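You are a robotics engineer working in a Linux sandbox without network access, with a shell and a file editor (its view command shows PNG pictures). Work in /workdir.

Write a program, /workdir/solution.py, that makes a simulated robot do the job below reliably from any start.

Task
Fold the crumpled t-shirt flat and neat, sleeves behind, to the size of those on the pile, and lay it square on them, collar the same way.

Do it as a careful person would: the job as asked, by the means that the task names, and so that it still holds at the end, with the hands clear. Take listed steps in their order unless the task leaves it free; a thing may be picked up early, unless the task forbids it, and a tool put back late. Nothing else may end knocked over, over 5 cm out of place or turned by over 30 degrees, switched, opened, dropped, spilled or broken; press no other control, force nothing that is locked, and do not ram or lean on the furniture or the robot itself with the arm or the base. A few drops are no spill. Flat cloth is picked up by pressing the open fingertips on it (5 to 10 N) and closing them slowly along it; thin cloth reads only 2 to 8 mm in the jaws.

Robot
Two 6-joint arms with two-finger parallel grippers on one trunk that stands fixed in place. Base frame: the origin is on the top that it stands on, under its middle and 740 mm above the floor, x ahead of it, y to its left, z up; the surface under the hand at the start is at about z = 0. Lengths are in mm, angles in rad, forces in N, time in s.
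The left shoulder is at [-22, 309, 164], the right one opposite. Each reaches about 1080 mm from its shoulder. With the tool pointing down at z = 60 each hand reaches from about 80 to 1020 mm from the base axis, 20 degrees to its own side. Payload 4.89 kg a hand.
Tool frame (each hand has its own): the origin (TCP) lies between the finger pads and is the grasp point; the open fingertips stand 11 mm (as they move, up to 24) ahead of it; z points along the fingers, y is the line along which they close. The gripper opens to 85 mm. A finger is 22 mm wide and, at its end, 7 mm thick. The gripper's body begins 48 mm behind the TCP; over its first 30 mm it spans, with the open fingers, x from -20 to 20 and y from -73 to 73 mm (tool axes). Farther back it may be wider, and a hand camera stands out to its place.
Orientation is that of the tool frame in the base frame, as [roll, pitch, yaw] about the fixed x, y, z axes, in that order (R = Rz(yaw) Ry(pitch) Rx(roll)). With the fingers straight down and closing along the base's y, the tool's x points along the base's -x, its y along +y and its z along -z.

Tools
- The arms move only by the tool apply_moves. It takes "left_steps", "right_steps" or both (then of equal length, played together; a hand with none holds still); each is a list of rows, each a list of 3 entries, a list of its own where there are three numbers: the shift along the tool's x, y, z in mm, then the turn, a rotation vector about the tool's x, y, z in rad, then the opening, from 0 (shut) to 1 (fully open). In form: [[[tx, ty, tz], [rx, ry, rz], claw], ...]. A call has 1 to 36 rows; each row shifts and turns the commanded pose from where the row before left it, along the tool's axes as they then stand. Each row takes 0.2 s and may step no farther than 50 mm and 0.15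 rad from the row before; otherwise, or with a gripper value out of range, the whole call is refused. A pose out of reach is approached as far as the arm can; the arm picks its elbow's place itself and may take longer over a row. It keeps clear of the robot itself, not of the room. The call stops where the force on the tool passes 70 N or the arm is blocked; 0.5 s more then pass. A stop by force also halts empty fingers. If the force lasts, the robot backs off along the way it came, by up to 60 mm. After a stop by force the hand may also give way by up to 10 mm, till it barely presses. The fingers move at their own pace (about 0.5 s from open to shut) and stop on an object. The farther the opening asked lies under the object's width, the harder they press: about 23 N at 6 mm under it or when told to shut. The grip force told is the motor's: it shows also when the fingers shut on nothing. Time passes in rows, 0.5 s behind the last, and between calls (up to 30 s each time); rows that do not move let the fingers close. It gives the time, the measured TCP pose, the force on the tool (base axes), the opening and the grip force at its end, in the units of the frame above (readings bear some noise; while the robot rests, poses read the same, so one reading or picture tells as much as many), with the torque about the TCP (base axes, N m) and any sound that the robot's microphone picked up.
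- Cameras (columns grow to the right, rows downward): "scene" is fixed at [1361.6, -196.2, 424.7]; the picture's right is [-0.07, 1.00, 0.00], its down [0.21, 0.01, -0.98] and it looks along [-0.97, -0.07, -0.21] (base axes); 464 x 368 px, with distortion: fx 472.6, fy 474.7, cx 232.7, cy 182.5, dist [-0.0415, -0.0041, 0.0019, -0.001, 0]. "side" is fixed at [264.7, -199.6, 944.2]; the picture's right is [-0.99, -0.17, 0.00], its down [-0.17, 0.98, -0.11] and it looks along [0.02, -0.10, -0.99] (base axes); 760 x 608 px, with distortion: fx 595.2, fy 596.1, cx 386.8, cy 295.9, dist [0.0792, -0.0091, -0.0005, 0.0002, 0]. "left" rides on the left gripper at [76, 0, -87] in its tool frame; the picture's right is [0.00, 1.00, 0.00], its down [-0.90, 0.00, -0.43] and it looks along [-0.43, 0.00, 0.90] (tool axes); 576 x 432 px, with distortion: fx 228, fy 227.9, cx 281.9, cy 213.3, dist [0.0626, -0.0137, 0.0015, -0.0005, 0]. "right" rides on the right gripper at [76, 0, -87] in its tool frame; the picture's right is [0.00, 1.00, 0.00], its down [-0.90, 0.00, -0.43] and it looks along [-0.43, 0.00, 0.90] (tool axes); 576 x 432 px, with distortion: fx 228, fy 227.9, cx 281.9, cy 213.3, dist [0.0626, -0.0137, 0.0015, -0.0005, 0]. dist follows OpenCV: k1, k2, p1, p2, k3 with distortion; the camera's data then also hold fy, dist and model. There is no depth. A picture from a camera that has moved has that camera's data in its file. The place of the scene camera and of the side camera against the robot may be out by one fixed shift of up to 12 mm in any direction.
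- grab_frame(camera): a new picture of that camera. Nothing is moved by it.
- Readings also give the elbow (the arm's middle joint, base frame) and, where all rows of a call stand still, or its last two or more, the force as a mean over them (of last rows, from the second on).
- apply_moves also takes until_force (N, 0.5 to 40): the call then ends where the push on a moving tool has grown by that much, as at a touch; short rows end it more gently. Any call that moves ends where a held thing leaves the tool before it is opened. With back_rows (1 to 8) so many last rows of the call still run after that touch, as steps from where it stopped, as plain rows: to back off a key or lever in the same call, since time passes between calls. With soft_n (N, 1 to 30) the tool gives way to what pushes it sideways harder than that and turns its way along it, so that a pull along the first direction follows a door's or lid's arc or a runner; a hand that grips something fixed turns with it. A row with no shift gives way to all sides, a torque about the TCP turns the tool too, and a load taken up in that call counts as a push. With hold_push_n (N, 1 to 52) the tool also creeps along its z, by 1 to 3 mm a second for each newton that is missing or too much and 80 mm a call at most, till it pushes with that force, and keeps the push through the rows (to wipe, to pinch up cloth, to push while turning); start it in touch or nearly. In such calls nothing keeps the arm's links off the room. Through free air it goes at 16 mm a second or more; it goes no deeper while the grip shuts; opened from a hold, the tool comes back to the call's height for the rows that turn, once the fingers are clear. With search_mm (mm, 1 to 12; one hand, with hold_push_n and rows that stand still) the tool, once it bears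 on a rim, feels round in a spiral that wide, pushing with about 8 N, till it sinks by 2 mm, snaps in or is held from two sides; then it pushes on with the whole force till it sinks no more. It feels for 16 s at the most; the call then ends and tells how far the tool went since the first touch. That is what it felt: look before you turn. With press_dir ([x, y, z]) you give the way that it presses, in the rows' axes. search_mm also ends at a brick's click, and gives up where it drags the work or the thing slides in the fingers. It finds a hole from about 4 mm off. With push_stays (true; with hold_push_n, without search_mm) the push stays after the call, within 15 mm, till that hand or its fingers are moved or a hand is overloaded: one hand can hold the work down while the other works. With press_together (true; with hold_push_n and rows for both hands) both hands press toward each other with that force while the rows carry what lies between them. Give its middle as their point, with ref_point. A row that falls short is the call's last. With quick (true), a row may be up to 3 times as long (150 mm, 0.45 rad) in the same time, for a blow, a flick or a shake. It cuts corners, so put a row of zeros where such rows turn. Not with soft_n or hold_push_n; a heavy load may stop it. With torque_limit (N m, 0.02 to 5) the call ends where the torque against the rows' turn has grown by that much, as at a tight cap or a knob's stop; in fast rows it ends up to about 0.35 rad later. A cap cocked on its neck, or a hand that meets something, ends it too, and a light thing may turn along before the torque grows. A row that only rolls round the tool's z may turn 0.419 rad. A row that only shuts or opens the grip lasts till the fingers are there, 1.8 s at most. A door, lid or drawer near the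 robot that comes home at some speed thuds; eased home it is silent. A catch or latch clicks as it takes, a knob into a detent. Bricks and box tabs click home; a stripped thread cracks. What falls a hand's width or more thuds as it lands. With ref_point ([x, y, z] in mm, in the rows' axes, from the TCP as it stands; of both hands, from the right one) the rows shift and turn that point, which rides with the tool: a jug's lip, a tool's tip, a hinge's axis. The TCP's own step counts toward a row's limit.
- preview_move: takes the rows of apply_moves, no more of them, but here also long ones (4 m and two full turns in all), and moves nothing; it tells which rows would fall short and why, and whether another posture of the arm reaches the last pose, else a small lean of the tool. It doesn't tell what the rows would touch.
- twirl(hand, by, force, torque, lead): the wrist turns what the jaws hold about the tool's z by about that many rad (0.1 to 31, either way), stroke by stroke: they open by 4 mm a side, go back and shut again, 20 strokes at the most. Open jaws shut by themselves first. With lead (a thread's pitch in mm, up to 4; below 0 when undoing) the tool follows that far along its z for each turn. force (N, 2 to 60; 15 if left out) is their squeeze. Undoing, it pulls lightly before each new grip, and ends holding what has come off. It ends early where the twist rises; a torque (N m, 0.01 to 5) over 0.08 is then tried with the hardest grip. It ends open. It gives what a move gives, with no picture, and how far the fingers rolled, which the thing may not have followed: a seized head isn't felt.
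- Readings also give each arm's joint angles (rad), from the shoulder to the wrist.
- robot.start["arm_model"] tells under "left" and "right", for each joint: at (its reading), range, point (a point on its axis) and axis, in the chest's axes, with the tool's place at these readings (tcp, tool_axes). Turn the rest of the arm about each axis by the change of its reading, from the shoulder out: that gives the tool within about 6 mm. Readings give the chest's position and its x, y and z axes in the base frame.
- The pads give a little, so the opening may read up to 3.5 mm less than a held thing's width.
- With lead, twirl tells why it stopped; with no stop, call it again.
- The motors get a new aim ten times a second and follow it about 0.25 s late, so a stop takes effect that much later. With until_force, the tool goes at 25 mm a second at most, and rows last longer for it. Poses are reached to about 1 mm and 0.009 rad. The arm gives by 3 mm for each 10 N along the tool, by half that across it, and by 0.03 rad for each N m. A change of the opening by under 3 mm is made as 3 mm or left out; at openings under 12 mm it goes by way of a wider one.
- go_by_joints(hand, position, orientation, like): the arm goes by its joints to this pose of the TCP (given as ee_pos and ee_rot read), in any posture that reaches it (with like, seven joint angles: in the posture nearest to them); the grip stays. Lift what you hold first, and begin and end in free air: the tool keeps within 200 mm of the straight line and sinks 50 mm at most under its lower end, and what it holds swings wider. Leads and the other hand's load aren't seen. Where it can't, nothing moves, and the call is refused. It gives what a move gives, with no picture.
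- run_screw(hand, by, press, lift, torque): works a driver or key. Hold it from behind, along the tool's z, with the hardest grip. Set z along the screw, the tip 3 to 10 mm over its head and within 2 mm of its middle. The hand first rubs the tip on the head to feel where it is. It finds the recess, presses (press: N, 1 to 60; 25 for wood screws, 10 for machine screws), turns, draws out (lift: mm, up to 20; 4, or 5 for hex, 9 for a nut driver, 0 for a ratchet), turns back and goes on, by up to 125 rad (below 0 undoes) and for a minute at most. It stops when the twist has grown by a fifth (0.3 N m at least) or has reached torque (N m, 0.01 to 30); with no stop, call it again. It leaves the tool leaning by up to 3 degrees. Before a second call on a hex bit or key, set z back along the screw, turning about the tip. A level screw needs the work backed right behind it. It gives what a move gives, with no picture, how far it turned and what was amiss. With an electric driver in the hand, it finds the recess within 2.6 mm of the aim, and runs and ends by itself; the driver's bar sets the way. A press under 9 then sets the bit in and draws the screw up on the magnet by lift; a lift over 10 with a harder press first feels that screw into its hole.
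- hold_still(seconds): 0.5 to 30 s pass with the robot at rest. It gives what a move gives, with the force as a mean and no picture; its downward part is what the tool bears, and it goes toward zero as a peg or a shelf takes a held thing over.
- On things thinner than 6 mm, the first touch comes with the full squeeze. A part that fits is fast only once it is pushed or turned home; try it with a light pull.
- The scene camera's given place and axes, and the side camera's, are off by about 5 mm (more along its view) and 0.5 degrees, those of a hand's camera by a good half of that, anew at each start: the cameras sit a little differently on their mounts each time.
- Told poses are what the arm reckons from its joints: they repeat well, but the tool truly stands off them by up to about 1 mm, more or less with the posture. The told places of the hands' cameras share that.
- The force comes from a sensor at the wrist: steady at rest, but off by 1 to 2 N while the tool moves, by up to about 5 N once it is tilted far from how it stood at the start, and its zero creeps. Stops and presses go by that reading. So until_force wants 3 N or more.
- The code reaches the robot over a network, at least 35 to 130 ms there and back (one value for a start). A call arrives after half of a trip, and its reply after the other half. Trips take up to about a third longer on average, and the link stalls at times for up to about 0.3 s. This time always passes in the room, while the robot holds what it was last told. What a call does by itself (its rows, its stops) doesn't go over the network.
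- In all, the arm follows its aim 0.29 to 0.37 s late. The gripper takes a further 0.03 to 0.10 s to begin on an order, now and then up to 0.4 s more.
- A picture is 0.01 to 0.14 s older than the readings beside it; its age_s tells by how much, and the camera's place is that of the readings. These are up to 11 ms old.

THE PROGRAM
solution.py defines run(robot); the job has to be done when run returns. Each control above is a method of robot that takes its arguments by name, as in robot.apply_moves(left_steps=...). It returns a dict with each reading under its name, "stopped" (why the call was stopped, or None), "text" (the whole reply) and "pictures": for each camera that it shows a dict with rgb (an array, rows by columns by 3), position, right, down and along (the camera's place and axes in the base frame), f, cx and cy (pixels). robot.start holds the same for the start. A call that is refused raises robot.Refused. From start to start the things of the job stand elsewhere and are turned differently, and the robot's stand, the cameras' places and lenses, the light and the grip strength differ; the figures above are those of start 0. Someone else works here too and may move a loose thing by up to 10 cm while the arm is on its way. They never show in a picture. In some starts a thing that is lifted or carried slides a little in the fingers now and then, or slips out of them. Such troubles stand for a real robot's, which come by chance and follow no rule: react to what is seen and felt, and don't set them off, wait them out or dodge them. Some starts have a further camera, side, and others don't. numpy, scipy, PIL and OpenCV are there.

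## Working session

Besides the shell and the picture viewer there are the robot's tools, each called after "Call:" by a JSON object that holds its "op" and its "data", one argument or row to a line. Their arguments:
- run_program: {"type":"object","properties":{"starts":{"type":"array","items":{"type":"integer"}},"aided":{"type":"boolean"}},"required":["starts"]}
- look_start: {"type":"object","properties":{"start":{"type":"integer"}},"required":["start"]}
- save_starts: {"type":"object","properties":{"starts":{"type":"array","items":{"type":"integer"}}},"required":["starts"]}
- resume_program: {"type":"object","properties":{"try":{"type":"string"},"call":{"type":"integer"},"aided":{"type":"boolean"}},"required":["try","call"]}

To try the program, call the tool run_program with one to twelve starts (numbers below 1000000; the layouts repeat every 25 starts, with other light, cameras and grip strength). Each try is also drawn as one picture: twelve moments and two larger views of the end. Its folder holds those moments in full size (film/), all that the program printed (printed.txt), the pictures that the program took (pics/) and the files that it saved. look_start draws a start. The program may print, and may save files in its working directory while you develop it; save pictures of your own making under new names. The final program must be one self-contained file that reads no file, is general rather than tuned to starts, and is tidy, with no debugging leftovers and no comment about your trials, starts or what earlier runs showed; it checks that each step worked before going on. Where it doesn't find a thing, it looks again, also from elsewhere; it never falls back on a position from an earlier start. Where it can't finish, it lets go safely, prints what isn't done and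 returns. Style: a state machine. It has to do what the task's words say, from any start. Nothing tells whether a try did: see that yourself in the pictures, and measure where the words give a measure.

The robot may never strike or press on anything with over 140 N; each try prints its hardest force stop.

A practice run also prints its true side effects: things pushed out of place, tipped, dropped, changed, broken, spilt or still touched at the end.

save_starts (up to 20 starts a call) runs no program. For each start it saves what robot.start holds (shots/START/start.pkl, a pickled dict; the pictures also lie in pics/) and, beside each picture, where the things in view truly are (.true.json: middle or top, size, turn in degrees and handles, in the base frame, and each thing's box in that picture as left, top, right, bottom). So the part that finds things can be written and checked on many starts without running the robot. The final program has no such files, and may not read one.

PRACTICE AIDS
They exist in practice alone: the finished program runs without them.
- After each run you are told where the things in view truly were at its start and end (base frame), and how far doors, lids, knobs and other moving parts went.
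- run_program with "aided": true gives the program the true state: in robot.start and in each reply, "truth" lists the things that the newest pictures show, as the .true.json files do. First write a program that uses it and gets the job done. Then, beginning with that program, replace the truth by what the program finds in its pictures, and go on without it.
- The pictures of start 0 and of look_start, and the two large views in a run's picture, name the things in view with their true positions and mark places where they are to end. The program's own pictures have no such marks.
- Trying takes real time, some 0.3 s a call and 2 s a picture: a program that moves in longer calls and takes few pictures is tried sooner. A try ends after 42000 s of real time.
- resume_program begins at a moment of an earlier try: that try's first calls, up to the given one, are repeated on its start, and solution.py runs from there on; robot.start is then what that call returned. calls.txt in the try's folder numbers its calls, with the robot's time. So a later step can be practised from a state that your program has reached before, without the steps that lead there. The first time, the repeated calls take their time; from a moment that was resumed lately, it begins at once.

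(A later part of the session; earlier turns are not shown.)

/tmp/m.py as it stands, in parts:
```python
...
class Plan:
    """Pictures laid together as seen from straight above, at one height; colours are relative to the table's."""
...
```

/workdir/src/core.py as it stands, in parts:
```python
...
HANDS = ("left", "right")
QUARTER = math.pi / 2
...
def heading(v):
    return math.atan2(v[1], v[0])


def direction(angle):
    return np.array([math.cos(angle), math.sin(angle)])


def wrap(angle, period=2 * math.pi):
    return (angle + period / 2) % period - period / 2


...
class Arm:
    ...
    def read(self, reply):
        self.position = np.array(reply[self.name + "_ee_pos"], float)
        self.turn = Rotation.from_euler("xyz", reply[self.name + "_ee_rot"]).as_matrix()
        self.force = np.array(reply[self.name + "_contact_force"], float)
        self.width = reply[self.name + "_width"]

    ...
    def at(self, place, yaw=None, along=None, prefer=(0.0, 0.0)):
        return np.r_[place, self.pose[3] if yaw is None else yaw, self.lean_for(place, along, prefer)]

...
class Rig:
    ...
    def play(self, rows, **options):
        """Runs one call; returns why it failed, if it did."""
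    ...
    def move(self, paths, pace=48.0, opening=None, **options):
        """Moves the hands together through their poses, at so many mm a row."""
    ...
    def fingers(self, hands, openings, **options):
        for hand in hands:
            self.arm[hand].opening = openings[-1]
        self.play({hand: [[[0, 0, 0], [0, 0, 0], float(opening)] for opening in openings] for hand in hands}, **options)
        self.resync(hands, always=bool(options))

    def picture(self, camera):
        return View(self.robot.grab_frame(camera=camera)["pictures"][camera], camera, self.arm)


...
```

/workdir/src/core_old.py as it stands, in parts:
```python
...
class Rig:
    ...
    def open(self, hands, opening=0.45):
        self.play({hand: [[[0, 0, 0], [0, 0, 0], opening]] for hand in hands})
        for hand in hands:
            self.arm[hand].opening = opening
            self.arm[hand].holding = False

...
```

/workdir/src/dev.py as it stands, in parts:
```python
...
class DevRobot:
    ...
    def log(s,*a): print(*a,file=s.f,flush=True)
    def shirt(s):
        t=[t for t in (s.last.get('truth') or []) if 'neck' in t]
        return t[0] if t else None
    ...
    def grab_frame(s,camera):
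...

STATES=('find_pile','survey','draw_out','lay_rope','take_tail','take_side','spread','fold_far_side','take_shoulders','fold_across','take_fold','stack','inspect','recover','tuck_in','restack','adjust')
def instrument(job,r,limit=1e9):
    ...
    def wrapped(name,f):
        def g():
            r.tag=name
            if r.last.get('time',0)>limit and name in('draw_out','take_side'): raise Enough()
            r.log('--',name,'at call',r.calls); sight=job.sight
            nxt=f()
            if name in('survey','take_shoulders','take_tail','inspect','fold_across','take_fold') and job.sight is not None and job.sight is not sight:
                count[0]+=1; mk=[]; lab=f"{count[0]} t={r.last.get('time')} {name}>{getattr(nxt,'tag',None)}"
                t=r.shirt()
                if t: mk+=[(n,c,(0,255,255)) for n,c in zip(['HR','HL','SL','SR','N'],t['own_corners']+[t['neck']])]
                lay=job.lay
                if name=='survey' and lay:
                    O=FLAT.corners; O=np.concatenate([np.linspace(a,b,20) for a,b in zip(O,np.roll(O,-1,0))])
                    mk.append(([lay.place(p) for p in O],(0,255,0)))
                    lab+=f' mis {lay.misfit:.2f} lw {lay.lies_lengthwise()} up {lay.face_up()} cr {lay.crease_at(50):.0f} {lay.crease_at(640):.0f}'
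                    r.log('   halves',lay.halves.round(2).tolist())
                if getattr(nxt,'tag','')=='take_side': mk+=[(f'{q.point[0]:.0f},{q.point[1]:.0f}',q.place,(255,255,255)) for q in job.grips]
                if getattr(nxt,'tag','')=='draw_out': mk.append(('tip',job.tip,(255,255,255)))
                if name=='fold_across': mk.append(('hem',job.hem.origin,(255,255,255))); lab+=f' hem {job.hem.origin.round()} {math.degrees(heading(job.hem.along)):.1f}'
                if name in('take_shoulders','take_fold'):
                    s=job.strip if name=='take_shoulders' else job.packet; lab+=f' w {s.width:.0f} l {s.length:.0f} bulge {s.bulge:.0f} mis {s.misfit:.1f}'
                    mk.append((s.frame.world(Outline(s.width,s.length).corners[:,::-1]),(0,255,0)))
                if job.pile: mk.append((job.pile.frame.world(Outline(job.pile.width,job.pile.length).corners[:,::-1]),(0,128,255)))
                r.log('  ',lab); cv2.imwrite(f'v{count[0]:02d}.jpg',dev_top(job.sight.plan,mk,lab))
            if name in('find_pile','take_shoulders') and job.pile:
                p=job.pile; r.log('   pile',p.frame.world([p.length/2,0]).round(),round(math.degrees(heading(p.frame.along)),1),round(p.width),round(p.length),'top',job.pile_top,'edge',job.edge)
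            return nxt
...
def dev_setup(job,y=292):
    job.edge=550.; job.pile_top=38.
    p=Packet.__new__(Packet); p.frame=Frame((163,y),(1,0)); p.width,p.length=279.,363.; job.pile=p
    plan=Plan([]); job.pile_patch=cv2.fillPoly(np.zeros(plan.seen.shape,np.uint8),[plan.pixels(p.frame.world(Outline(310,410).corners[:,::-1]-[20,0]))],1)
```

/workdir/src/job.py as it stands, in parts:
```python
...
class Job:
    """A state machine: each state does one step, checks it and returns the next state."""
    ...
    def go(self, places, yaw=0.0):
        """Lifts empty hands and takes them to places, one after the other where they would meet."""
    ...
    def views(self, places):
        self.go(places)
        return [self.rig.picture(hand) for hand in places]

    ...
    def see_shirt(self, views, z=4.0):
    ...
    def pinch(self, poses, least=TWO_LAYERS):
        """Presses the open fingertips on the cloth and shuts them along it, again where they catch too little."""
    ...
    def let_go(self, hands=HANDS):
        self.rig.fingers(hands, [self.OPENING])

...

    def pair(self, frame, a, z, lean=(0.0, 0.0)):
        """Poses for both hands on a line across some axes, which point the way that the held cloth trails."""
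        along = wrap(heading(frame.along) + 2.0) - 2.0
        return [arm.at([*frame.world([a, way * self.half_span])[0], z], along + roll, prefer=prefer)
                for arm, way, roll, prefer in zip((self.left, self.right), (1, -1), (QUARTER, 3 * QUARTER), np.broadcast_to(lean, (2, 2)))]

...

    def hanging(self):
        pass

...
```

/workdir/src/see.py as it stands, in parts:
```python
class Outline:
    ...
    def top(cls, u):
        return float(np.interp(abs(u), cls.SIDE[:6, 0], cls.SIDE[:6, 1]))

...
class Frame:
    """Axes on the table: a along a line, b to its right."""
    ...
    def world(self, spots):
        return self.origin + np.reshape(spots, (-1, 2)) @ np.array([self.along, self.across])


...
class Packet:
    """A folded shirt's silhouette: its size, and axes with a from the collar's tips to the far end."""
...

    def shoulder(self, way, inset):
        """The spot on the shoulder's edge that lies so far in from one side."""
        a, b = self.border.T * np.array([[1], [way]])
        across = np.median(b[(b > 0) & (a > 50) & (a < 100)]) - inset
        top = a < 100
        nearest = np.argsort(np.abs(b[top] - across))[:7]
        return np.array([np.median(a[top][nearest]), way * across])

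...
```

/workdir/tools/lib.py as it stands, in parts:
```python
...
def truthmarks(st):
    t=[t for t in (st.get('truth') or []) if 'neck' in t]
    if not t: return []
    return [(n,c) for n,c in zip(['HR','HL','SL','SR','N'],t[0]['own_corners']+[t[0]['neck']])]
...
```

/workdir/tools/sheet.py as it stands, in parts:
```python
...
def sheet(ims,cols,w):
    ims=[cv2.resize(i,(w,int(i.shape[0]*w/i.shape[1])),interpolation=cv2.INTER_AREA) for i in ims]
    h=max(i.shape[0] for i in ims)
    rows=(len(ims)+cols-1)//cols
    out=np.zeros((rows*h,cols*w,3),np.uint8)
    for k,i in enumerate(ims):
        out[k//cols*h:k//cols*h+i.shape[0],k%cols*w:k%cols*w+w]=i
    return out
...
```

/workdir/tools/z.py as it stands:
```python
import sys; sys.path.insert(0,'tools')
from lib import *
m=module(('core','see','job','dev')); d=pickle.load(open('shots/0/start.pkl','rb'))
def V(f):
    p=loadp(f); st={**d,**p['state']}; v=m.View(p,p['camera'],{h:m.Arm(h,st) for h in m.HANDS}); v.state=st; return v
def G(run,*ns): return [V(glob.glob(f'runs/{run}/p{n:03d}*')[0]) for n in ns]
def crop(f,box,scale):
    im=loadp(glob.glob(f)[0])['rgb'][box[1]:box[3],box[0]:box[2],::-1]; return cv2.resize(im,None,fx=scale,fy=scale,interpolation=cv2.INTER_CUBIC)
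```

View /workdir/view/a.png

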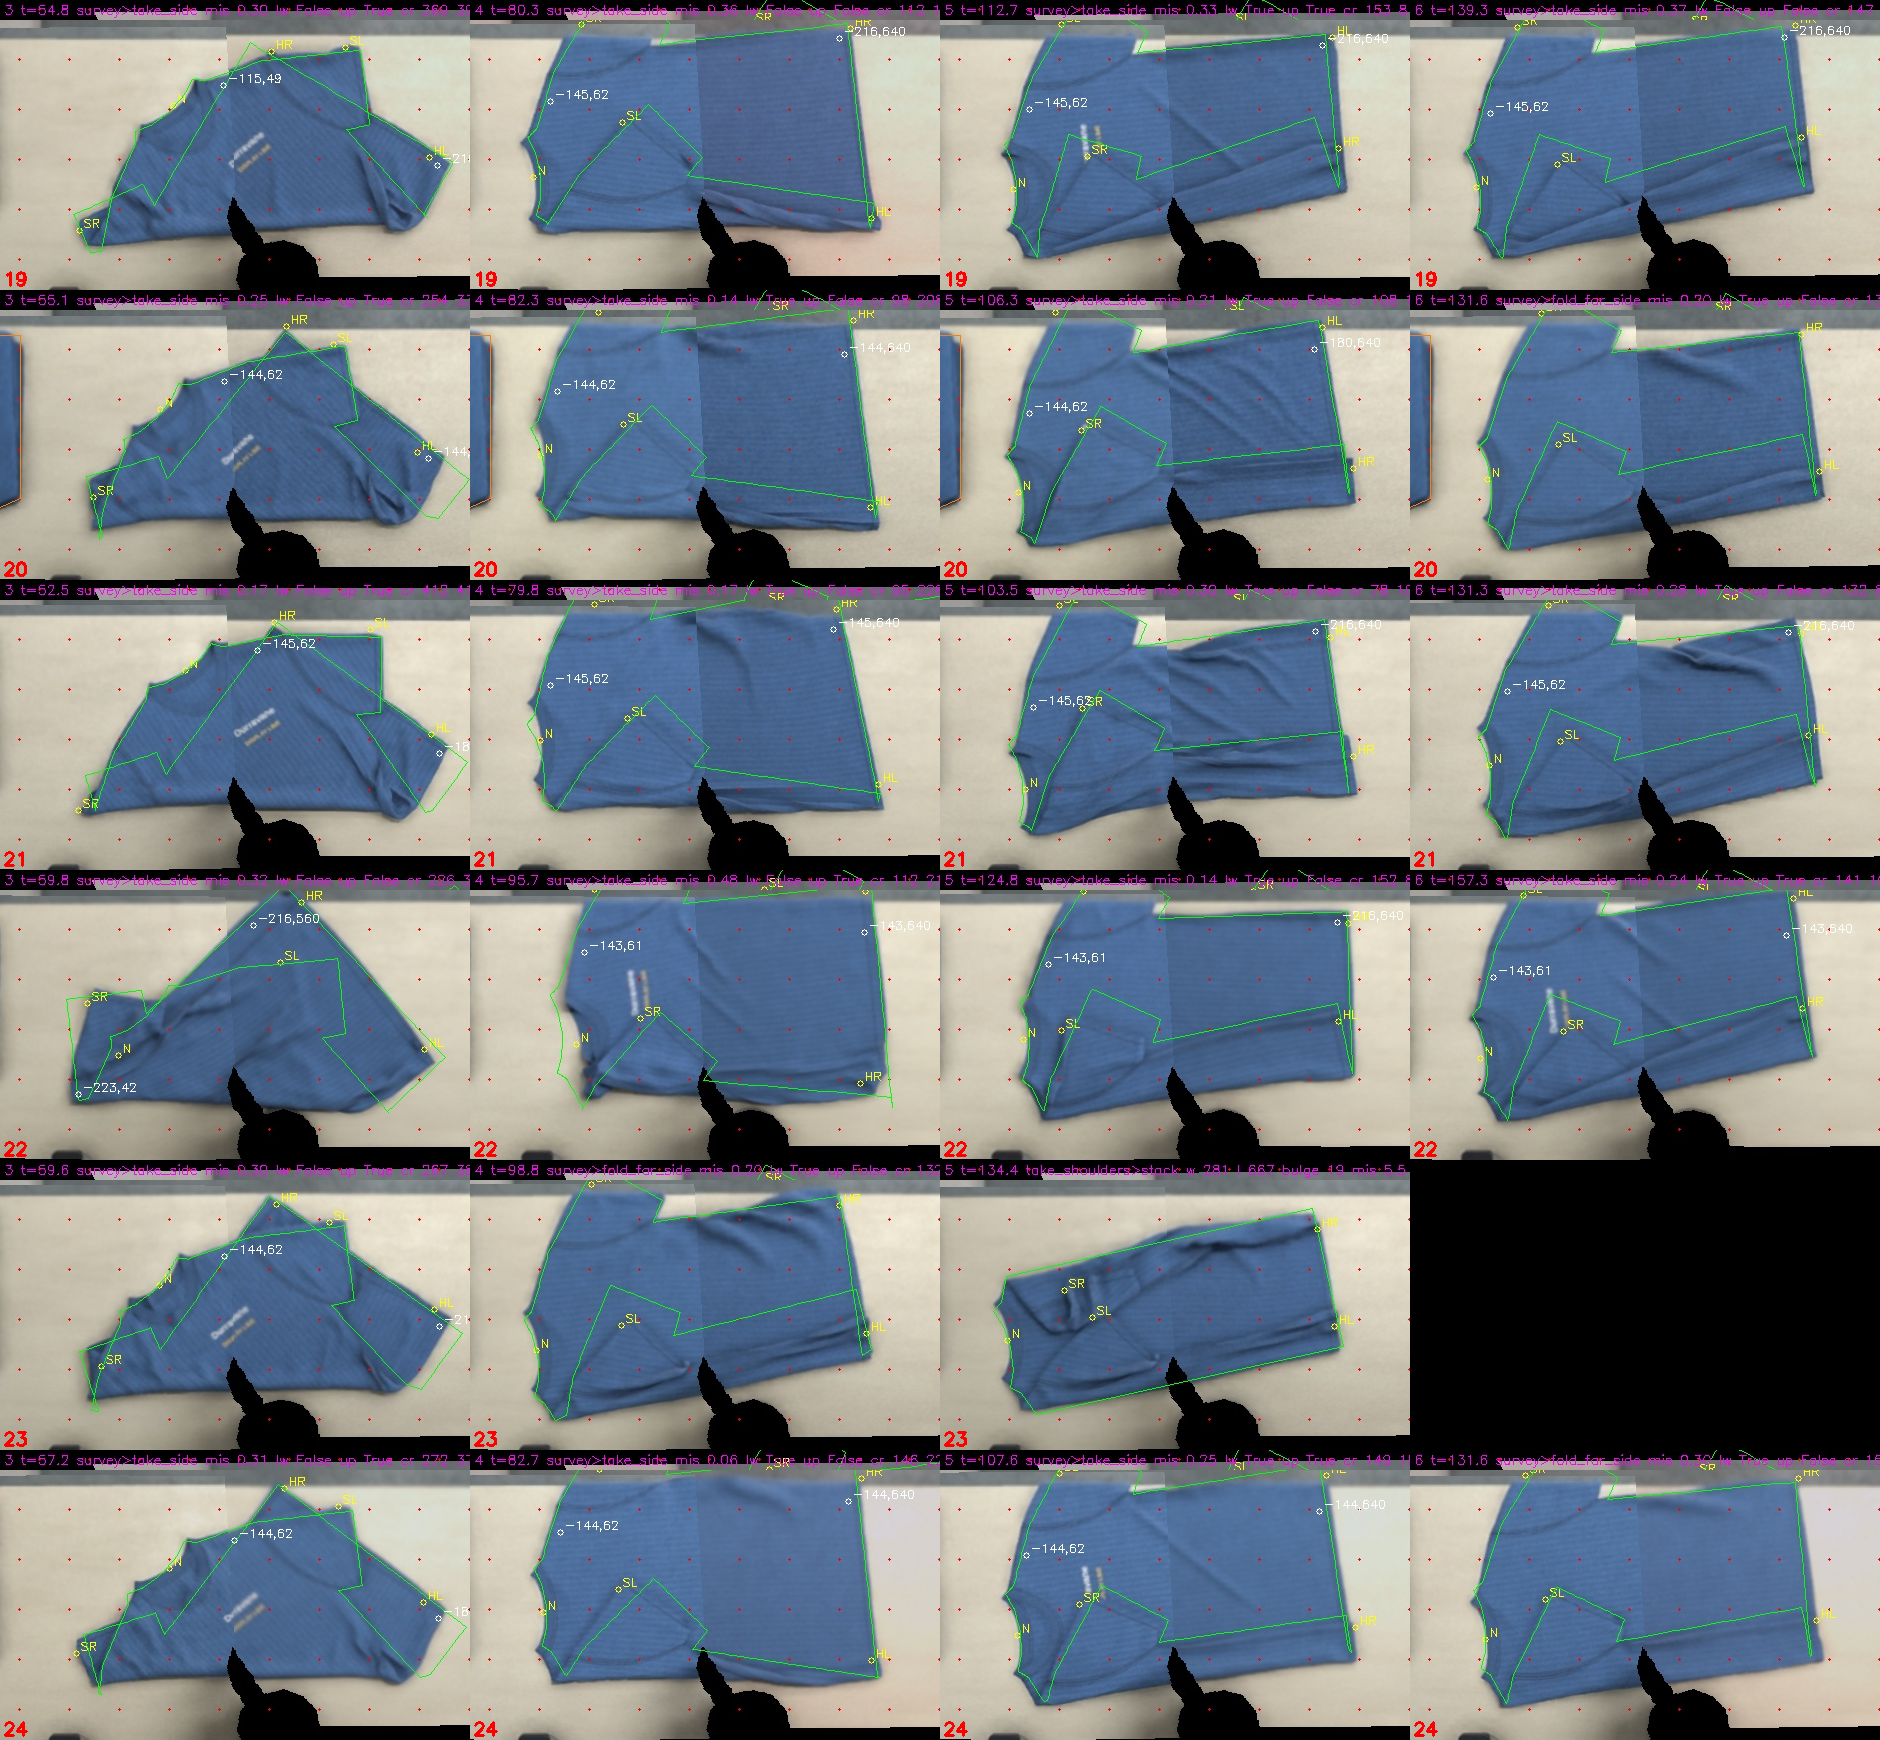

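```bash
cd /workdir; for n in 17 20 23 24; do sed -n '/-- fold_far_side/,$p' runs/016_start$n/log.txt | cut -c1-330; done; cat > /tmp/a.py <<'E'
import sys; sys.path.insert(0,'tools')
from z import *
rows=[]
for n in (20,23,24):
    run=f'016_start{n}'
    fs=sorted(glob.glob(f'runs/{run}/p*take_shoulders*'))[:2]; vs=[V(f) for f in fs]
    a=top(m.Plan(vs,8.0),truthmarks(vs[0].state),scale=1.6,box=(70,540,-760,60),gain=1.15)
    b=crop(f'runs/{run}/p*stack_right*',(100,0,480,330),1.2)
    c=crop(f'runs/{run}/p*inspect_left*',(160,0,400,220),2)
    e=crop(f'runs/{run}/p*inspect_right*',(140,0,440,220),2)
    rows+=[a,b,c,e]
cv2.imwrite('view/a.png',sheet(rows,4,490))
E
python3 /tmp/a.py
```

```text
-- fold_far_side at call 66
#67 [ 8209] t=150.8 fold_far_side n=10  L[523 -84 27] w36.0 F[0.2 -0.1 1.2] R[528 -611 26] w36.0 F[0.2 0.1 0.2] 
#68 [ 8552] t=158.8 fold_far_side n=9 push L[523 -85 26] w2.5 F[0.8 -0.3 5.4] R[528 -612 26] w6.5 F[0.4 0.2 6.9] 
#69 [ 8632] t=160.5 fold_far_side n=5  L[517 -83 26] w41.5 F[-0.1 0.0 0.2] R[528 -612 26] w6.5 F[0.3 -0.3 6.8] 
#70 [ 8745] t=163.4 fold_far_side n=9 push L[518 -84 26] w2.8 F[-0.2 -1.4 6.8] R[528 -612 26] w6.5 F[0.3 0.2 6.6] 
#71 [ 8842] t=166.9 fold_far_side n=10  L[306 -109 36] w2.8 F[-1.1 -0.3 -0.3] R[440 -632 34] w4.0 F[-0.8 0.1 0.8] 
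#72 [ 8866] t=167.9 fold_far_side n=1  L[306 -109 36] w36.0 F[-1.1 -0.2 -0.6] R[440 -632 34] w36.0 F[-0.3 0.1 0.1] 
-- take_shoulders at call 72
#73 [ 8906] t=170.6 take_shoulders n=9  L[300 -79 557] w36.0 F[-0.9 -0.6 0.6] R[332 -579 556] w36.0 F[-0.2 0.6 -0.1] 
#74 pic 17 left take_shoulders ([[434, -659, 23], [322, -654, 19], [322, -165, 5], [398, -97, 20], [270, 2, 2]], 0.52)
#75 pic 18 right take_shoulders ([[434, -659, 23], [322, -654, 19], [322, -165, 5], [398, -97, 20], [270, 2, 2]], 0.52)
#76 [ 8912] t=172.5 take_shoulders n=4  L[372 284 527] w36.0 F[0.6 -0.6 0.2] R[332 -579 556] w36.0 F[0.1 0.7 0.3] 
#77 pic 19 left take_shoulders ([[434, -659, 23], [322, -654, 19], [322, -165, 5], [398, -97, 20], [270, 2, 2]], 0.52)
#78 [ 8917] t=174.2 take_shoulders n=4  L[299 -79 556] w36.0 F[0.4 0.8 -0.3] R[332 -580 556] w36.0 F[-0.1 0.4 0.3] 
#79 [ 8938] t=178.3 take_shoulders n=17  L[145 -40 28] w36.0 F[-0.5 -0.3 2.0] R[372 -11 28] w36.0 F[-0.8 0.4 1.7] 
#80 [ 9185] t=186.0 take_shoulders n=9 push L[146 -41 28] w7.2 F[-0.4 0.0 7.0] R[372 -11 27] w2.0 F[-0.1 -0.6 7.3] 
#81 [ 9237] t=187.7 take_shoulders n=5  L[146 -41 28] w7.2 F[-0.4 0.3 6.9] R[365 -14 28] w41.2 F[-0.7 0.2 0.6] 
#82 [ 9384] t=191.1 take_shoulders n=9 push L[146 -41 28] w7.2 F[-0.4 0.2 7.0] R[366 -14 27] w2.5 F[0.8 -1.9 7.6] 
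#83 [ 9445] t=192.8 take_shoulders n=5  L[146 -41 28] w7.2 F[-0.4 0.1 6.8] R[359 -20 27] w46.0 F[-0.4 0.7 0.6] 
#84 [ 9690] t=200.9 take_shoulders n=9 push L[146 -41 28] w7.2 F[-0.7 0.1 6.9] R[360 -20 27] w2.8 F[-0.7 0.3 7.8] 
   8 t=200.9 take_shoulders>stack w 258 l 673 bulge 14 mis 2.7
   pile [[345. 295.]] 0.6 278 362 top 38.8 edge 549.0
-- stack at call 84
#85 [ 9875] t=208.9 stack n=36  L[556 415 514] w3.2 F[-0.6 -0.7 -0.4] R[558 179 514] w2.5 F[-0.6 0.0 -0.9] 
#86 [ 9906] t=210.0 stack n=2  L[602 415 481] w3.2 F[-0.6 -0.7 -0.4] R[604 179 481] w2.5 F[-0.3 0.1 -1.5] 
#87 pic 20 right stack ([[251, 282, 46], [236, 399, 48], [541, 398, 275], [556, 155, 304], [643, 297, 455]], 0.31)
#88 pic 21 scene stack ([[251, 282, 46], [236, 399, 48], [541, 398, 275], [558, 156, 304], [642, 298, 455]], 0.31)
#89 [10083] t=215.2 stack n=22  L[212 412 75] w3.2 F[0.7 -1.9 4.2] R[214 176 75] w2.8 F[0.4 1.2 1.1] 
END Enough()
Tue Dec 29 09:32:48 2026
-- fold_far_side at call 57
#58 [ 7690] t=135.1 fold_far_side n=10  L[528 -119 27] w36.0 F[0.3 -0.5 0.4] R[519 -618 27] w35.1 F[0.4 -0.4 0.7] 
#59 [ 8056] t=142.6 fold_far_side n=9 push L[529 -119 26] w2.1 F[0.1 -1.3 7.8] R[519 -618 26] w6.0 F[-0.7 0.7 7.6] 
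#60 [ 8139] t=144.3 fold_far_side n=5  L[522 -120 26] w41.1 F[0.1 0.2 0.9] R[519 -618 26] w6.0 F[-0.1 0.4 7.9] 
#61 [ 8267] t=147.2 fold_far_side n=9 push L[522 -120 26] w3.3 F[-0.7 -0.4 8.1] R[519 -618 26] w6.0 F[-0.6 0.3 7.8] 
#62 [ 8385] t=150.3 fold_far_side n=12  L[288 -151 34] w3.3 F[2.1 0.6 0.3] R[431 -640 35] w3.6 F[0.7 0.2 2.4] 
#63 [ 8432] t=151.4 fold_far_side n=1  L[288 -151 35] w36.0 F[2.9 1.0 1.6] R[431 -640 35] w35.7 F[0.5 0.1 1.4] 
-- take_shoulders at call 63
#64 [ 8476] t=154.1 take_shoulders n=9  L[299 -80 556] w36.0 F[0.3 0.1 0.4] R[330 -579 558] w35.7 F[0.4 -0.6 0.6] 
#65 pic 15 left take_shoulders ([[437, -661, 29], [271, -674, 7], [326, -156, 5], [369, -117, 17], [263, -15, 2]], 0.51)
#66 pic 16 right take_shoulders ([[437, -661, 29], [271, -674, 7], [326, -156, 5], [369, -117, 17], [263, -15, 2]], 0.51)
#67 [ 8484] t=155.9 take_shoulders n=4  L[374 224 526] w36.0 F[0.7 -0.1 0.3] R[330 -580 558] w35.7 F[0.6 -0.2 0.3] 
#68 pic 17 left take_shoulders ([[437, -661, 29], [271, -674, 7], [326, -156, 5], [369, -117, 17], [263, -15, 2]], 0.51)
#69 [ 8491] t=158.6 take_shoulders n=4  L[299 -79 556] w36.0 F[0.2 -0.3 0.0] R[330 -580 557] w35.7 F[0.8 -0.6 -0.1] 
#70 [ 8526] t=162.7 take_shoulders n=17  L[137 -64 27] w36.0 F[-0.7 0.1 4.6] R[357 -35 28] w35.7 F[-0.3 -0.5 2.2] 
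#71 [ 8855] t=171.2 take_shoulders n=9 push L[137 -64 28] w5.7 F[-0.1 0.0 6.7] R[358 -34 28] w6.0 F[-0.8 -0.8 8.2] 
   7 t=171.2 take_shoulders>stack w 261 l 666 bulge 7 mis 2.7
   pile [[346. 238.]] 0.2 279 363 top 38.2 edge 549.0
-- stack at call 71
#72 [ 9072] t=180.1 stack n=36  L[558 355 513] w2.7 F[0.1 0.0 0.1] R[559 123 514] w2.4 F[0.5 -0.1 0.5] 
#73 [ 9102] t=181.2 stack n=2  L[604 355 480] w2.7 F[-0.1 -0.6 -0.3] R[605 123 481] w2.4 F[0.3 -0.3 0.2] 
#74 pic 18 right stack ([[247, 134, 55], [252, 380, 53], [564, 401, 289], [572, 96, 245], [630, 214, 462]], 0.33)
#75 pic 19 scene stack ([[247, 134, 55], [252, 380, 54], [566, 401, 288], [574, 99, 245], [629, 214, 462]], 0.33)
#76 [ 9271] t=186.4 stack n=22  L[210 353 73] w2.7 F[-0.4 -3.3 5.2] R[210 122 75] w2.4 F[0.5 0.2 3.0] 
#77 [ 9321] t=187.5 stack n=1  L[210 354 73] w36.3 F[-2.1 -2.4 3.8] R[210 122 74] w36.3 F[0.0 0.5 1.5] 
-- inspect at call 77
#78 [ 9406] t=190.0 inspect n=9  L[364 219 527] w36.0 F[0.6 0.2 0.0] R[419 -121 247] w36.3 F[0.2 -0.3 -0.2] 
#80 pic 20 left inspect ([[247, 134, 41], [257, 382, 50], [274, 354, 47], [345, 87, 56], [176, 204, 41]], 0.32)
#81 pic 21 right inspect ([[247, 134, 41], [257, 382, 50], [274, 354, 47], [345, 87, 56], [176, 204, 41]], 0.32)
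#82 pic 22 scene inspect ([[247, 134, 41], [257, 382, 50], [274, 354, 47], [345, 87, 56], [176, 204, 41]], 0.32)
FINAL {'name': 'blue work t-shirt', 'centre': [364.0, 240.0, 51.0], 'corners': [[527.0, 388.0, 50.0], [192.0, 356.0, 63.0], [182.0, 101.0, 62.0], [525.0, 87.0, 54.0]], 'top_z': 79.0, 'own_corners': [[247.0, 134.0, 41.0], [257.0, 382.0, 50.0], [274.0, 354.0, 47.0], [345.0, 87.0, 56.0]], 'lies_open': 0.32, 'neck': [176.0, 204.0, 4
Tue Dec 29 09:21:38 2026
-- fold_far_side at call 40
#41 [ 6451] t=102.5 fold_far_side n=10  L[532 -89 27] w35.6 F[0.6 -0.1 0.3] R[532 -578 28] w35.6 F[0.8 0.0 0.7] 
#42 [ 6680] t=105.5 fold_far_side n=9 push L[532 -90 26] w2.4 F[-0.4 -1.4 6.8] R[532 -579 27] w2.8 F[0.6 -1.4 7.2] 
#43 [ 6811] t=107.4 fold_far_side n=5  L[525 -90 27] w40.4 F[0.1 -0.2 0.1] R[532 -579 27] w2.8 F[0.5 -1.5 7.3] 
#44 [ 7011] t=111.0 fold_far_side n=9 push L[526 -90 26] w3.2 F[0.1 -1.4 8.0] R[532 -579 27] w2.8 F[0.5 -1.4 7.1] 
#45 [ 7265] t=114.6 fold_far_side n=14  L[289 -132 35] w3.2 F[1.5 1.5 -1.1] R[461 -601 35] w2.8 F[0.2 -1.6 1.1] 
#46 [ 7344] t=115.8 fold_far_side n=1  L[289 -132 34] w36.0 F[1.5 1.2 -0.6] R[461 -601 35] w35.6 F[0.2 -1.6 0.9] 
-- take_shoulders at call 46
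#47 [ 7417] t=118.4 take_shoulders n=9  L[299 -80 556] w36.0 F[0.2 -0.7 -0.3] R[329 -578 556] w35.6 F[0.6 0.3 -0.4] 
#48 pic 11 left take_shoulders ([[481, -616, 12], [286, -650, 10], [305, -165, 5], [358, -110, 17], [259, 5, 2]], 0.55)
#49 pic 12 right take_shoulders ([[481, -616, 12], [286, -650, 10], [305, -165, 5], [358, -110, 17], [259, 5, 2]], 0.55)
#50 [ 7425] t=120.5 take_shoulders n=4  L[373 281 526] w36.0 F[0.0 0.3 0.0] R[329 -578 556] w35.6 F[0.6 0.0 -0.2] 
#51 pic 13 left take_shoulders ([[481, -616, 12], [286, -650, 10], [305, -165, 5], [358, -110, 17], [259, 5, 2]], 0.55)
#52 [ 7431] t=122.4 take_shoulders n=4  L[299 -79 556] w36.0 F[-0.9 0.4 -0.2] R[329 -579 556] w35.6 F[-0.1 0.1 -0.3] 
#53 [ 7472] t=126.6 take_shoulders n=17  L[133 -45 27] w36.4 F[0.3 0.3 3.5] R[362 -10 28] w36.0 F[-0.8 0.1 5.7] 
#54 [ 7882] t=134.4 take_shoulders n=9 push L[134 -46 28] w6.0 F[-1.2 -0.4 8.1] R[363 -10 28] w5.2 F[-0.2 0.1 7.3] 
   5 t=134.4 take_shoulders>stack w 281 l 667 bulge 19 mis 5.5
   pile [[347. 293.]] 0.9 279 364 top 38.8 edge 555.0
-- stack at call 54
#55 [ 8224] t=142.6 stack n=36  L[560 416 514] w2.8 F[-0.5 0.3 -0.5] R[563 176 514] w2.0 F[-1.7 -1.5 -0.4] 
#56 [ 8265] t=143.8 stack n=2  L[606 417 482] w2.8 F[-0.3 -0.1 -0.6] R[609 178 481] w2.0 F[-1.1 -1.2 -0.8] 
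#57 pic 14 right stack ([[252, 176, 42], [276, 480, 9], [533, 404, 287], [547, 137, 259], [642, 283, 455]], 0.35)
#58 pic 15 scene stack ([[252, 176, 42], [276, 480, 9], [535, 397, 285], [549, 136, 259], [642, 283, 455]], 0.35)
#59 [ 8519] t=149.4 stack n=22  L[212 411 76] w2.8 F[0.8 -1.8 4.2] R[215 170 76] w2.0 F[-1.1 0.1 3.9] 
#60 [ 8627] t=151.3 stack n=1  L[212 412 75] w36.4 F[0.0 -1.5 3.3] R[215 171 75] w36.0 F[-0.9 1.0 0.7] 
-- inspect at call 60
#61 [ 8712] t=154.0 inspect n=9  L[366 273 527] w36.0 F[0.0 0.3 -0.2] R[418 -120 247] w36.0 F[-0.3 0.3 0.0] 
#63 pic 16 left inspect ([[247, 171, 41], [276, 481, 10], [258, 364, 42], [336, 159, 46], [226, 218, 51]], 0.32)
#64 pic 17 right inspect ([[247, 171, 41], [276, 481, 10], [258, 364, 42], [336, 159, 46], [226, 218, 51]], 0.32)
#65 pic 18 scene inspect ([[247, 171, 41], [276, 481, 10], [258, 364, 42], [336, 159, 46], [226, 218, 51]], 0.32)
FINAL {'name': 'blue work t-shirt', 'centre': [371.0, 290.0, 50.0], 'corners': [[525.0, 133.0, 55.0], [519.0, 441.0, 57.0], [280.0, 494.0, 11.0], [207.0, 125.0, 51.0]], 'top_z': 90.0, 'own_corners': [[247.0, 171.0, 41.0], [276.0, 481.0, 10.0], [258.0, 364.0, 42.0], [336.0, 159.0, 46.0]], 'lies_open': 0.32, 'neck': [226.0, 218.0,
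Tue Dec 29 09:10:37 2026
-- fold_far_side at call 57
#58 [ 8101] t=135.1 fold_far_side n=10  L[534 -92 27] w35.2 F[-0.1 0.1 -0.2] R[534 -612 28] w35.5 F[-0.6 -0.3 0.5] 
#59 [ 8223] t=137.8 fold_far_side n=9 push L[535 -92 26] w2.4 F[-0.2 -1.4 7.2] R[534 -612 26] w3.6 F[0.5 0.3 7.2] 
#60 [ 8291] t=139.5 fold_far_side n=5  L[527 -91 26] w40.5 F[0.0 -0.3 0.3] R[534 -612 26] w3.6 F[0.1 0.1 7.3] 
#61 [ 8421] t=142.7 fold_far_side n=9 push L[528 -92 26] w3.2 F[-1.5 1.3 8.3] R[534 -612 26] w3.6 F[0.6 0.3 7.1] 
#62 [ 8560] t=145.9 fold_far_side n=12  L[292 -118 34] w3.2 F[0.6 0.0 -0.5] R[386 -640 36] w3.2 F[0.2 0.0 1.7] 
#63 [ 8613] t=147.1 fold_far_side n=1  L[292 -118 34] w36.4 F[1.0 0.1 0.6] R[386 -639 36] w35.2 F[0.2 -0.2 1.1] 
-- take_shoulders at call 63
#64 [ 8667] t=149.6 take_shoulders n=9  L[298 -78 556] w36.0 F[-0.6 0.8 -0.2] R[329 -580 556] w35.2 F[0.1 0.1 0.0] 
#65 pic 15 left take_shoulders ([[415, -658, 21], [292, -668, 15], [343, -130, 5], [363, -94, 11], [266, -9, 2]], 0.5)
#66 pic 16 right take_shoulders ([[415, -658, 21], [292, -668, 15], [343, -130, 5], [363, -94, 11], [266, -9, 2]], 0.5)
#67 [ 8674] t=151.4 take_shoulders n=4  L[374 280 526] w36.0 F[0.2 0.0 -0.3] R[329 -580 556] w35.2 F[-0.2 0.1 0.1] 
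#68 pic 17 left take_shoulders ([[415, -658, 21], [292, -668, 15], [343, -130, 5], [363, -94, 11], [266, -9, 2]], 0.5)
#69 [ 8680] t=153.2 take_shoulders n=4  L[298 -78 555] w36.0 F[-0.1 0.7 -0.9] R[329 -580 556] w35.2 F[-0.1 0.0 -0.5] 
#70 [ 8708] t=157.4 take_shoulders n=17  L[147 -59 27] w36.4 F[-0.8 0.5 4.2] R[374 -22 28] w35.2 F[0.1 -0.4 2.1] 
#71 [ 8950] t=165.1 take_shoulders n=9 push L[147 -59 28] w7.1 F[0.7 -1.3 7.5] R[374 -22 28] w7.7 F[-1.0 -1.9 8.0] 
   7 t=165.1 take_shoulders>stack w 253 l 667 bulge 9 mis 2.3
   pile [[349. 293.]] 0.7 279 363 top 38.5 edge 553.0
-- stack at call 71
#72 [ 9148] t=173.2 stack n=36  L[584 416 498] w3.6 F[0.2 -0.4 -0.9] R[588 176 497] w2.7 F[-0.9 0.4 -0.6] 
#73 [ 9169] t=174.1 stack n=1  L[607 416 481] w3.6 F[-0.5 -0.4 -1.4] R[611 177 481] w2.7 F[-0.8 0.0 -0.3] 
#74 pic 18 right stack ([[244, 294, 53], [248, 454, 30], [541, 467, 292], [556, 154, 258], [628, 292, 462]], 0.32)
#75 pic 19 scene stack ([[244, 295, 53], [248, 454, 30], [544, 467, 291], [558, 155, 257], [627, 292, 462]], 0.32)
#76 [ 9356] t=179.3 stack n=22  L[214 411 74] w3.6 F[0.3 -1.8 3.3] R[217 174 75] w2.7 F[0.5 -0.2 3.5] 
#77 [ 9404] t=180.4 stack n=1  L[214 411 74] w36.4 F[-0.7 -0.6 4.0] R[217 174 74] w35.5 F[-0.1 0.0 1.2] 
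-- inspect at call 77
#78 [ 9496] t=183.2 inspect n=10  L[368 274 526] w35.5 F[-0.3 0.6 -0.4] R[420 -120 247] w35.5 F[-0.3 -0.1 -0.5] 
#80 pic 20 left inspect ([[244, 294, 49], [249, 455, 29], [255, 391, 46], [332, 145, 23], [163, 291, 40]], 0.31)
#81 pic 21 right inspect ([[244, 294, 49], [249, 455, 29], [255, 391, 46], [332, 145, 23], [163, 291, 40]], 0.31)
#82 pic 22 scene inspect ([[244, 294, 49], [249, 455, 29], [255, 391, 46], [332, 145, 23], [163, 291, 40]], 0.31)
FINAL {'name': 'blue work t-shirt', 'centre': [357.0, 303.0, 50.0], 'corners': [[521.0, 444.0, 53.0], [162.0, 428.0, 58.0], [177.0, 191.0, 85.0], [516.0, 162.0, 70.0]], 'top_z': 89.0, 'own_corners': [[244.0, 294.0, 49.0], [249.0, 455.0, 29.0], [255.0, 391.0, 46.0], [332.0, 145.0, 23.0]], 'lies_open': 0.31, 'neck': [163.0, 291.0,
Tue Dec 29 09:23:15 2026
```

View /workdir/view/a.png

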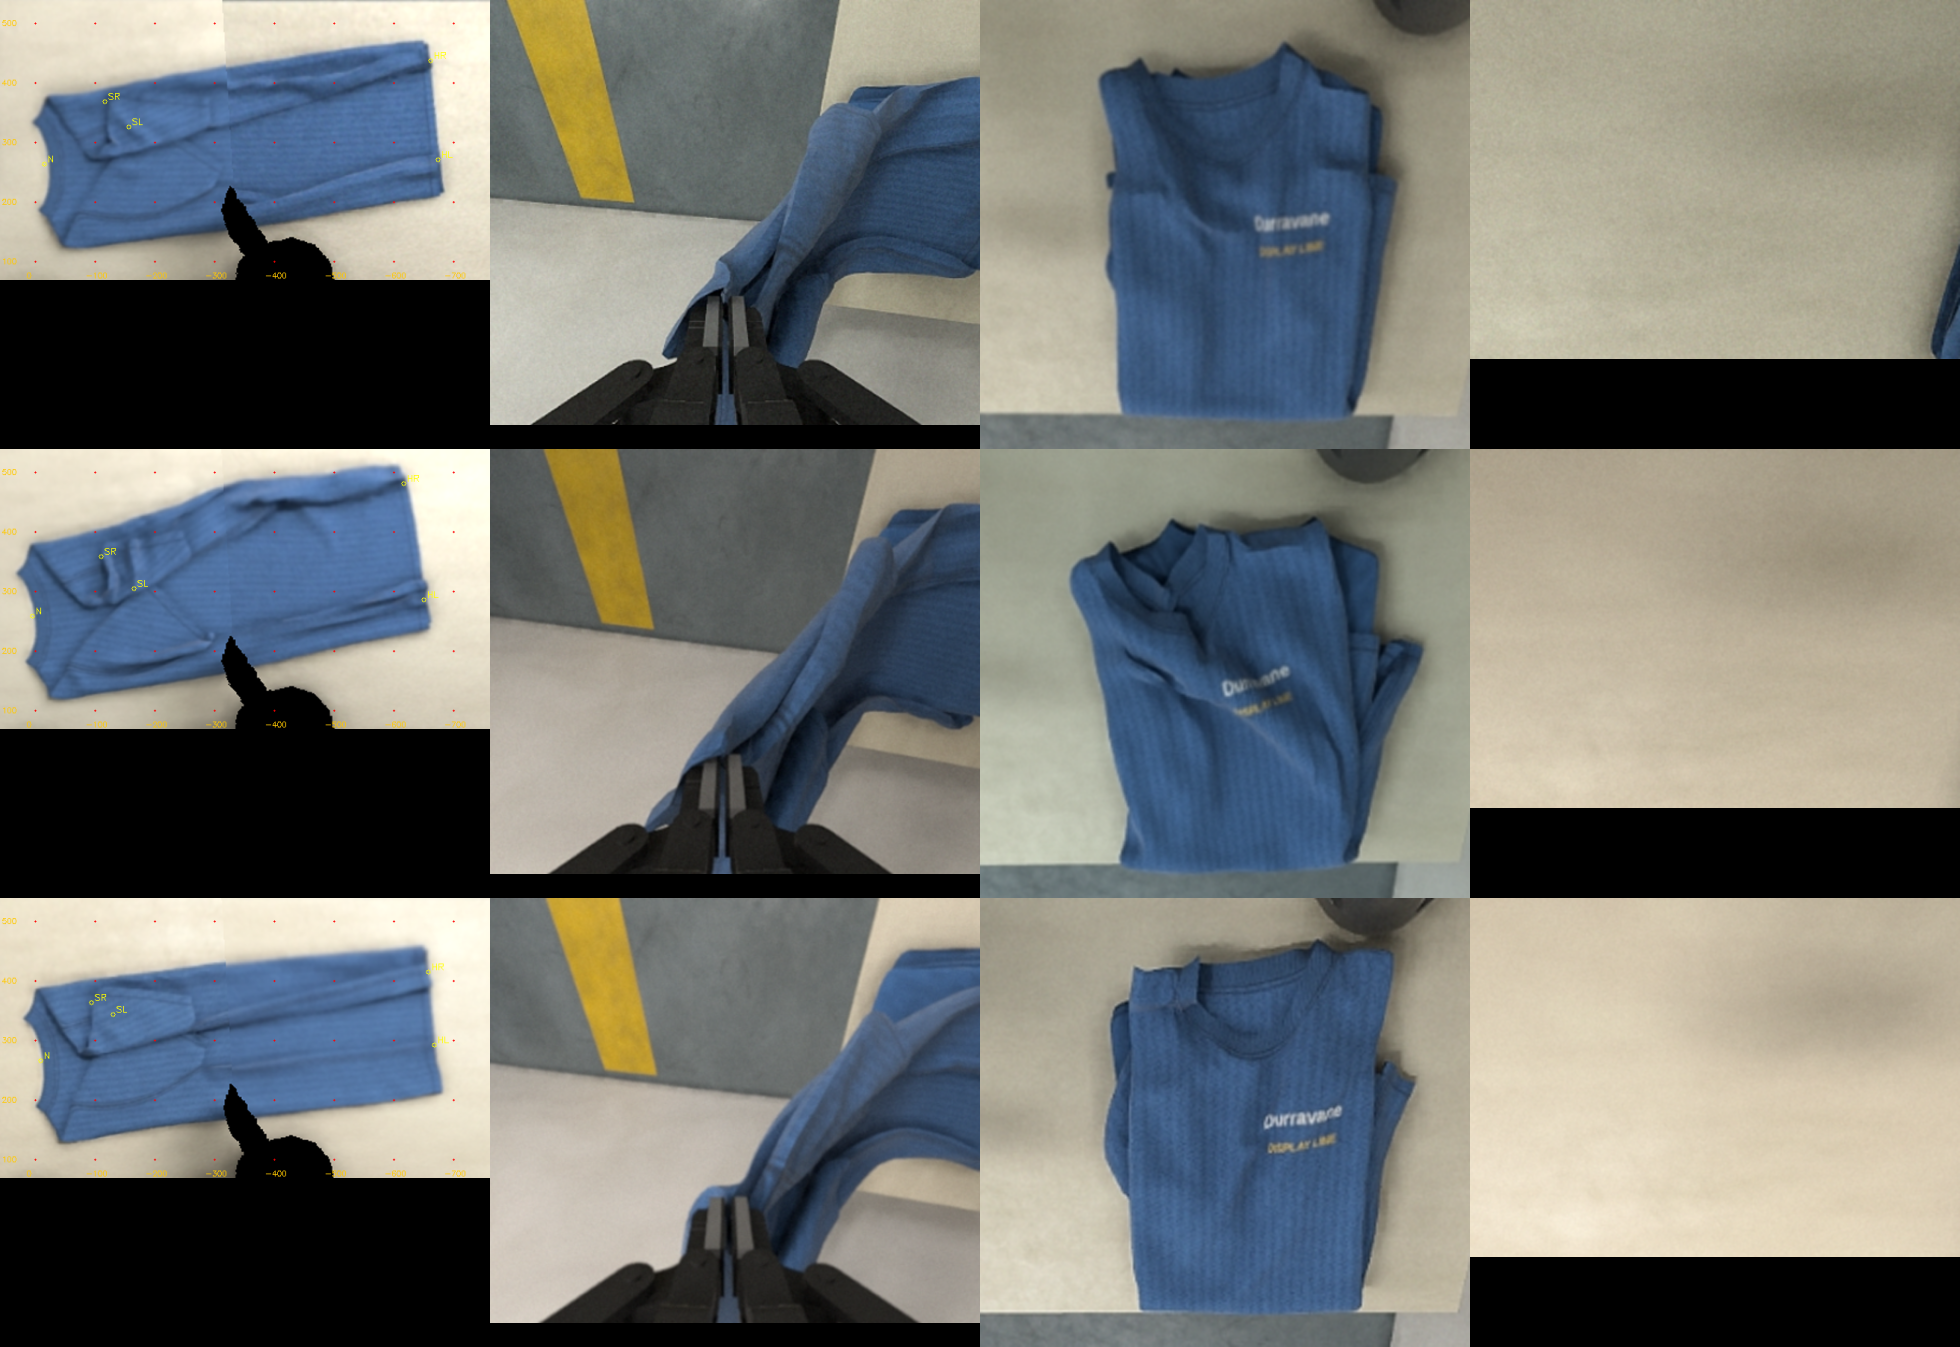

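```bash
cd /workdir; cp src/job.py src/job_P2.py; python3 - <<'E'
s=open('src/job.py').read()
def rep(a,b,n=1):
    global s
    assert s.count(a)>=1,a
    s=s.replace(a,b)
i=s.index('    def pair(self, frame'); j=s.index('    def hanging(self):')
s=s[:i]+'''    def pair(self, frame, a, z, half_span):
        """Poses for both hands on a line across some axes, which point the way that the held cloth trails."""
        along = wrap(heading(frame.along) + QUARTER) - QUARTER
        return [arm.at([*frame.world([a, way * half_span])[0], z], along - way * QUARTER)
                for arm, way in ((self.left, 1), (self.right, -1))]

    def sweep(self, pairs, pace, **options):
        self.rig.move(dict(zip(HANDS, zip(*pairs))), pace=pace, **options)

    def see_packet(self, middle, collar):
        self.sight = self.see_shirt(self.views({"left": [middle[0] + 20, middle[1] + 30, 530], "right": [450, middle[1] - 360, 330]})[:1], 12.0)
        self.packet = Packet(self.sight, collar)

    def pressing_poses(self, frame, z):
        """Open hands on the packet's middle line: the left one near the fold, the right one over the hem."""
        along = wrap(heading(frame.along) - 0.8) + 0.8
        return [arm.at([*frame.world([a, 0])[0], z], along + roll)
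                for arm, a, roll in ((self.left, self.packet.length - 45, -math.pi), (self.right, 2 * self.packet.length - self.BOTH_HALVES + 35, 0))]

    BOTH_HALVES = 643.0

    def turn_packet(self):
        """Presses on the packet and slides it round on the table, till it lies beside the pile as the pile lies."""
        packet, half = self.packet, self.packet.length / 2
        middle, along = packet.frame.world([half, 0])[0], heading(packet.frame.along)
        goal = self.pile.frame.world([self.pile.length / 2, self.pile.width + 75])[0]
        turn = wrap(heading(self.pile.frame.along) - along)
        frames = [Frame(middle + (goal - middle) * t ** 3 - half * direction(along + turn * t), direction(along + turn * t))
                  for t in np.linspace(0, 1, 16)]
        self.sweep([self.pressing_poses(frames[0], z) for z in (170, 55, 33)], [95, 55, 15], opening=1.0)
        self.sweep([self.pressing_poses(frame, 33) for frame in frames[:1] * 4 + frames], 45, hold_push_n=4.0)
        self.see_packet(goal, -self.pile.frame.along)
        return self.take_edge

    EDGE_IN, EDGE_BEYOND = 25.0, 22.0

    def edge_poses(self, frame, z, outward=0.0):
        along = heading(frame.along)
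        return [arm.at([*frame.world(spot - [0, outward])[0], z], along + roll, along=frame.across)
                for arm, spot, roll in zip((self.left, self.right), self.edge_spots, (0, math.pi))]

    def take_edge(self):
        """Pinches all the layers of the packet's side that faces the pile: over the hem and at the fold."""
        packet = self.packet
        self.edge_spots = np.array([(a, packet.side(a, -1) + self.EDGE_IN) for a in (2 * packet.length - self.BOTH_HALVES + 22, packet.length - 30)])
        if not self.pinch(dict(zip(HANDS, self.edge_poses(packet.frame, 36))), 6.5):
            self.let_go()
            return self.take_edge
        return self.stack

    def stack(self):
        """Lifts that side over the pile's edge and drags the packet on."""
        packet, pile, top = self.packet, self.pile, self.pile_top
        end = Frame(pile.frame.world([(pile.length - packet.length) / 2, 0])[0], pile.frame.along)
        self.sweep([self.edge_poses(packet.frame, top + 75, 5), self.edge_poses(end, top + 105, -250), self.edge_poses(end, top + 100, -110)], [20, 30, 30])
        self.hanging()
        self.sweep([self.edge_poses(end, top + 60, -self.EDGE_BEYOND - 15), self.edge_poses(end, top + 42, -self.EDGE_BEYOND)], [25, 15])
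        self.hanging()
        self.let_go()
        return self.inspect

'''+s[j:]
open('src/job.py','w').write(s)
s=open('src/see.py').read()
rep('''    def shoulder(self, way, inset):''','''    def side(self, at, way):
        """How far across one side runs, so far from the collar."""
        a, b = self.border.T
        return float(np.median(b[(way * b > self.width / 4) & (np.abs(a - at) < 16)]))

    def shoulder(self, way, inset):''')
open('src/see.py','w').write(s)
s=open('src/core.py').read()
rep('''        self.play({hand: [[[0, 0, 0], [0, 0, 0], float(opening)] for opening in openings] for hand in hands}, **options)
''','''        rows = [[[0.3 * (-1) ** k * (k < len(openings) - 1), 0, 0], [0, 0, 0], float(opening)] for k, opening in enumerate(openings)]
        self.play({hand: rows for hand in hands}, **options)
''')
open('src/core.py','w').write(s)
s=open('src/dev.py').read()
rep("'take_fold','stack'","'take_fold','turn_packet','take_edge','stack'")
rep("'inspect','fold_across','take_fold') and","'inspect','fold_across','turn_packet') and")
rep("                if name=='fold_across': mk.append(('hem',job.hem.origin,(255,255,255))); lab+=f' hem {job.hem.origin.round()} {math.degrees(heading(job.hem.along)):.1f}'\n","")
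rep("if name in('take_shoulders','take_fold'):","if name in('take_shoulders','fold_across','turn_packet'):")
rep("mis {s.misfit:.1f}'","mis {s.misfit:.1f} at {s.frame.world([s.length/2,0]).round()} {math.degrees(heading(s.frame.along)):.1f}'")
open('src/dev.py','w').write(s)
E
cat > src/e9.py <<'E'

def run(robot):
    r=DevRobot(robot); r.log(time.ctime()); r.limit=175
    job=Job(r); dev_setup(job,298); rig=job.rig
    for a in rig.arm.values(): a.opening=0.42
    job.sight=job.see_shirt([rig.picture('left')],12.0); job.packet=p=Packet(job.sight,np.array([0,-1.]))
    r.log('packet',p.width,p.length,p.frame.origin,p.frame.along)
    def hanging():
        for c in ('right','left','scene'): r.grab_frame(camera=c)
    job.hanging=hanging
    def inspect():
        x,y=job.pile.frame.world([job.pile.length/2,0])[0]
        job.go({"left": [x+20,y-20,530], "right": [420,-120,250]})
        for c in ('left','scene'): r.grab_frame(camera=c)
        t=r.shirt(); r.log('FINAL',t)
    job.inspect=inspect
    job.recover=lambda: None
    instrument(job,r)
    try: job.run(job.turn_packet)
    except (Enough,GiveUp) as e: r.log('END',repr(e))
    except Exception:
        import traceback; r.log(traceback.format_exc()); print('crash')
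    r.log(time.ctime())
E
cat tools/mock2.py; sed -n 55,62p runs/014_start12/calls.txt | cut -c1-200
```

```text
import sys; sys.path.insert(0,'/workdir/tools')
from mock import *
spec=importlib.util.spec_from_file_location('solution','/workdir/solution.py'); m=importlib.util.module_from_spec(spec); spec.loader.exec_module(m)
os.system('rm -rf /tmp/mock; mkdir -p /tmp/mock'); os.chdir('/tmp/mock')
r=Mock(12,m); r.dev=type('D',(),{'tag':''})
for h,p in (('left',(300,-80,560)),('right',(330,-580,560))):
    r.p[h]=np.array(p,float); r.R[h]=np.diag([-1.,1,-1]); r.q[h]=r.K[h].ik(r.p[h],r.R[h])[0]; r.w[h]=36
r.start.update({k:v for k,v in r.rep().items() if k!='pictures'})
u=np.where(abs(G[:,0])>140,np.sign(G[:,0])*280-G[:,0],G[:,0]); r.P=np.array([248,0])+np.outer(G[:,1],[.09,-.996])+np.outer(u,[.996,.09])
ap=r.apply_moves
def ap2(**kw):
    rep=ap(**kw)
    for h in r.K:
        if h+'_steps' in kw and kw[h+'_steps'][-1][2]==0: rep[h+'_width']=3.3
    return rep
r.apply_moves=ap2; r.cloth=lambda:None
init=m.DevRobot.__init__
def new(self,robot): init(self,robot); robot.dev=self
m.DevRobot.__init__=new
m.run(r); print(open('log.txt').read())
55 123.4 s apply_moves
56 125.3 s apply_moves
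57 125.4 s grab_frame
58 127.1 s apply_moves
59 127.2 s grab_frame
60 131.2 s apply_moves
61 139.4 s apply_moves
62 141.1 s apply_moves
```

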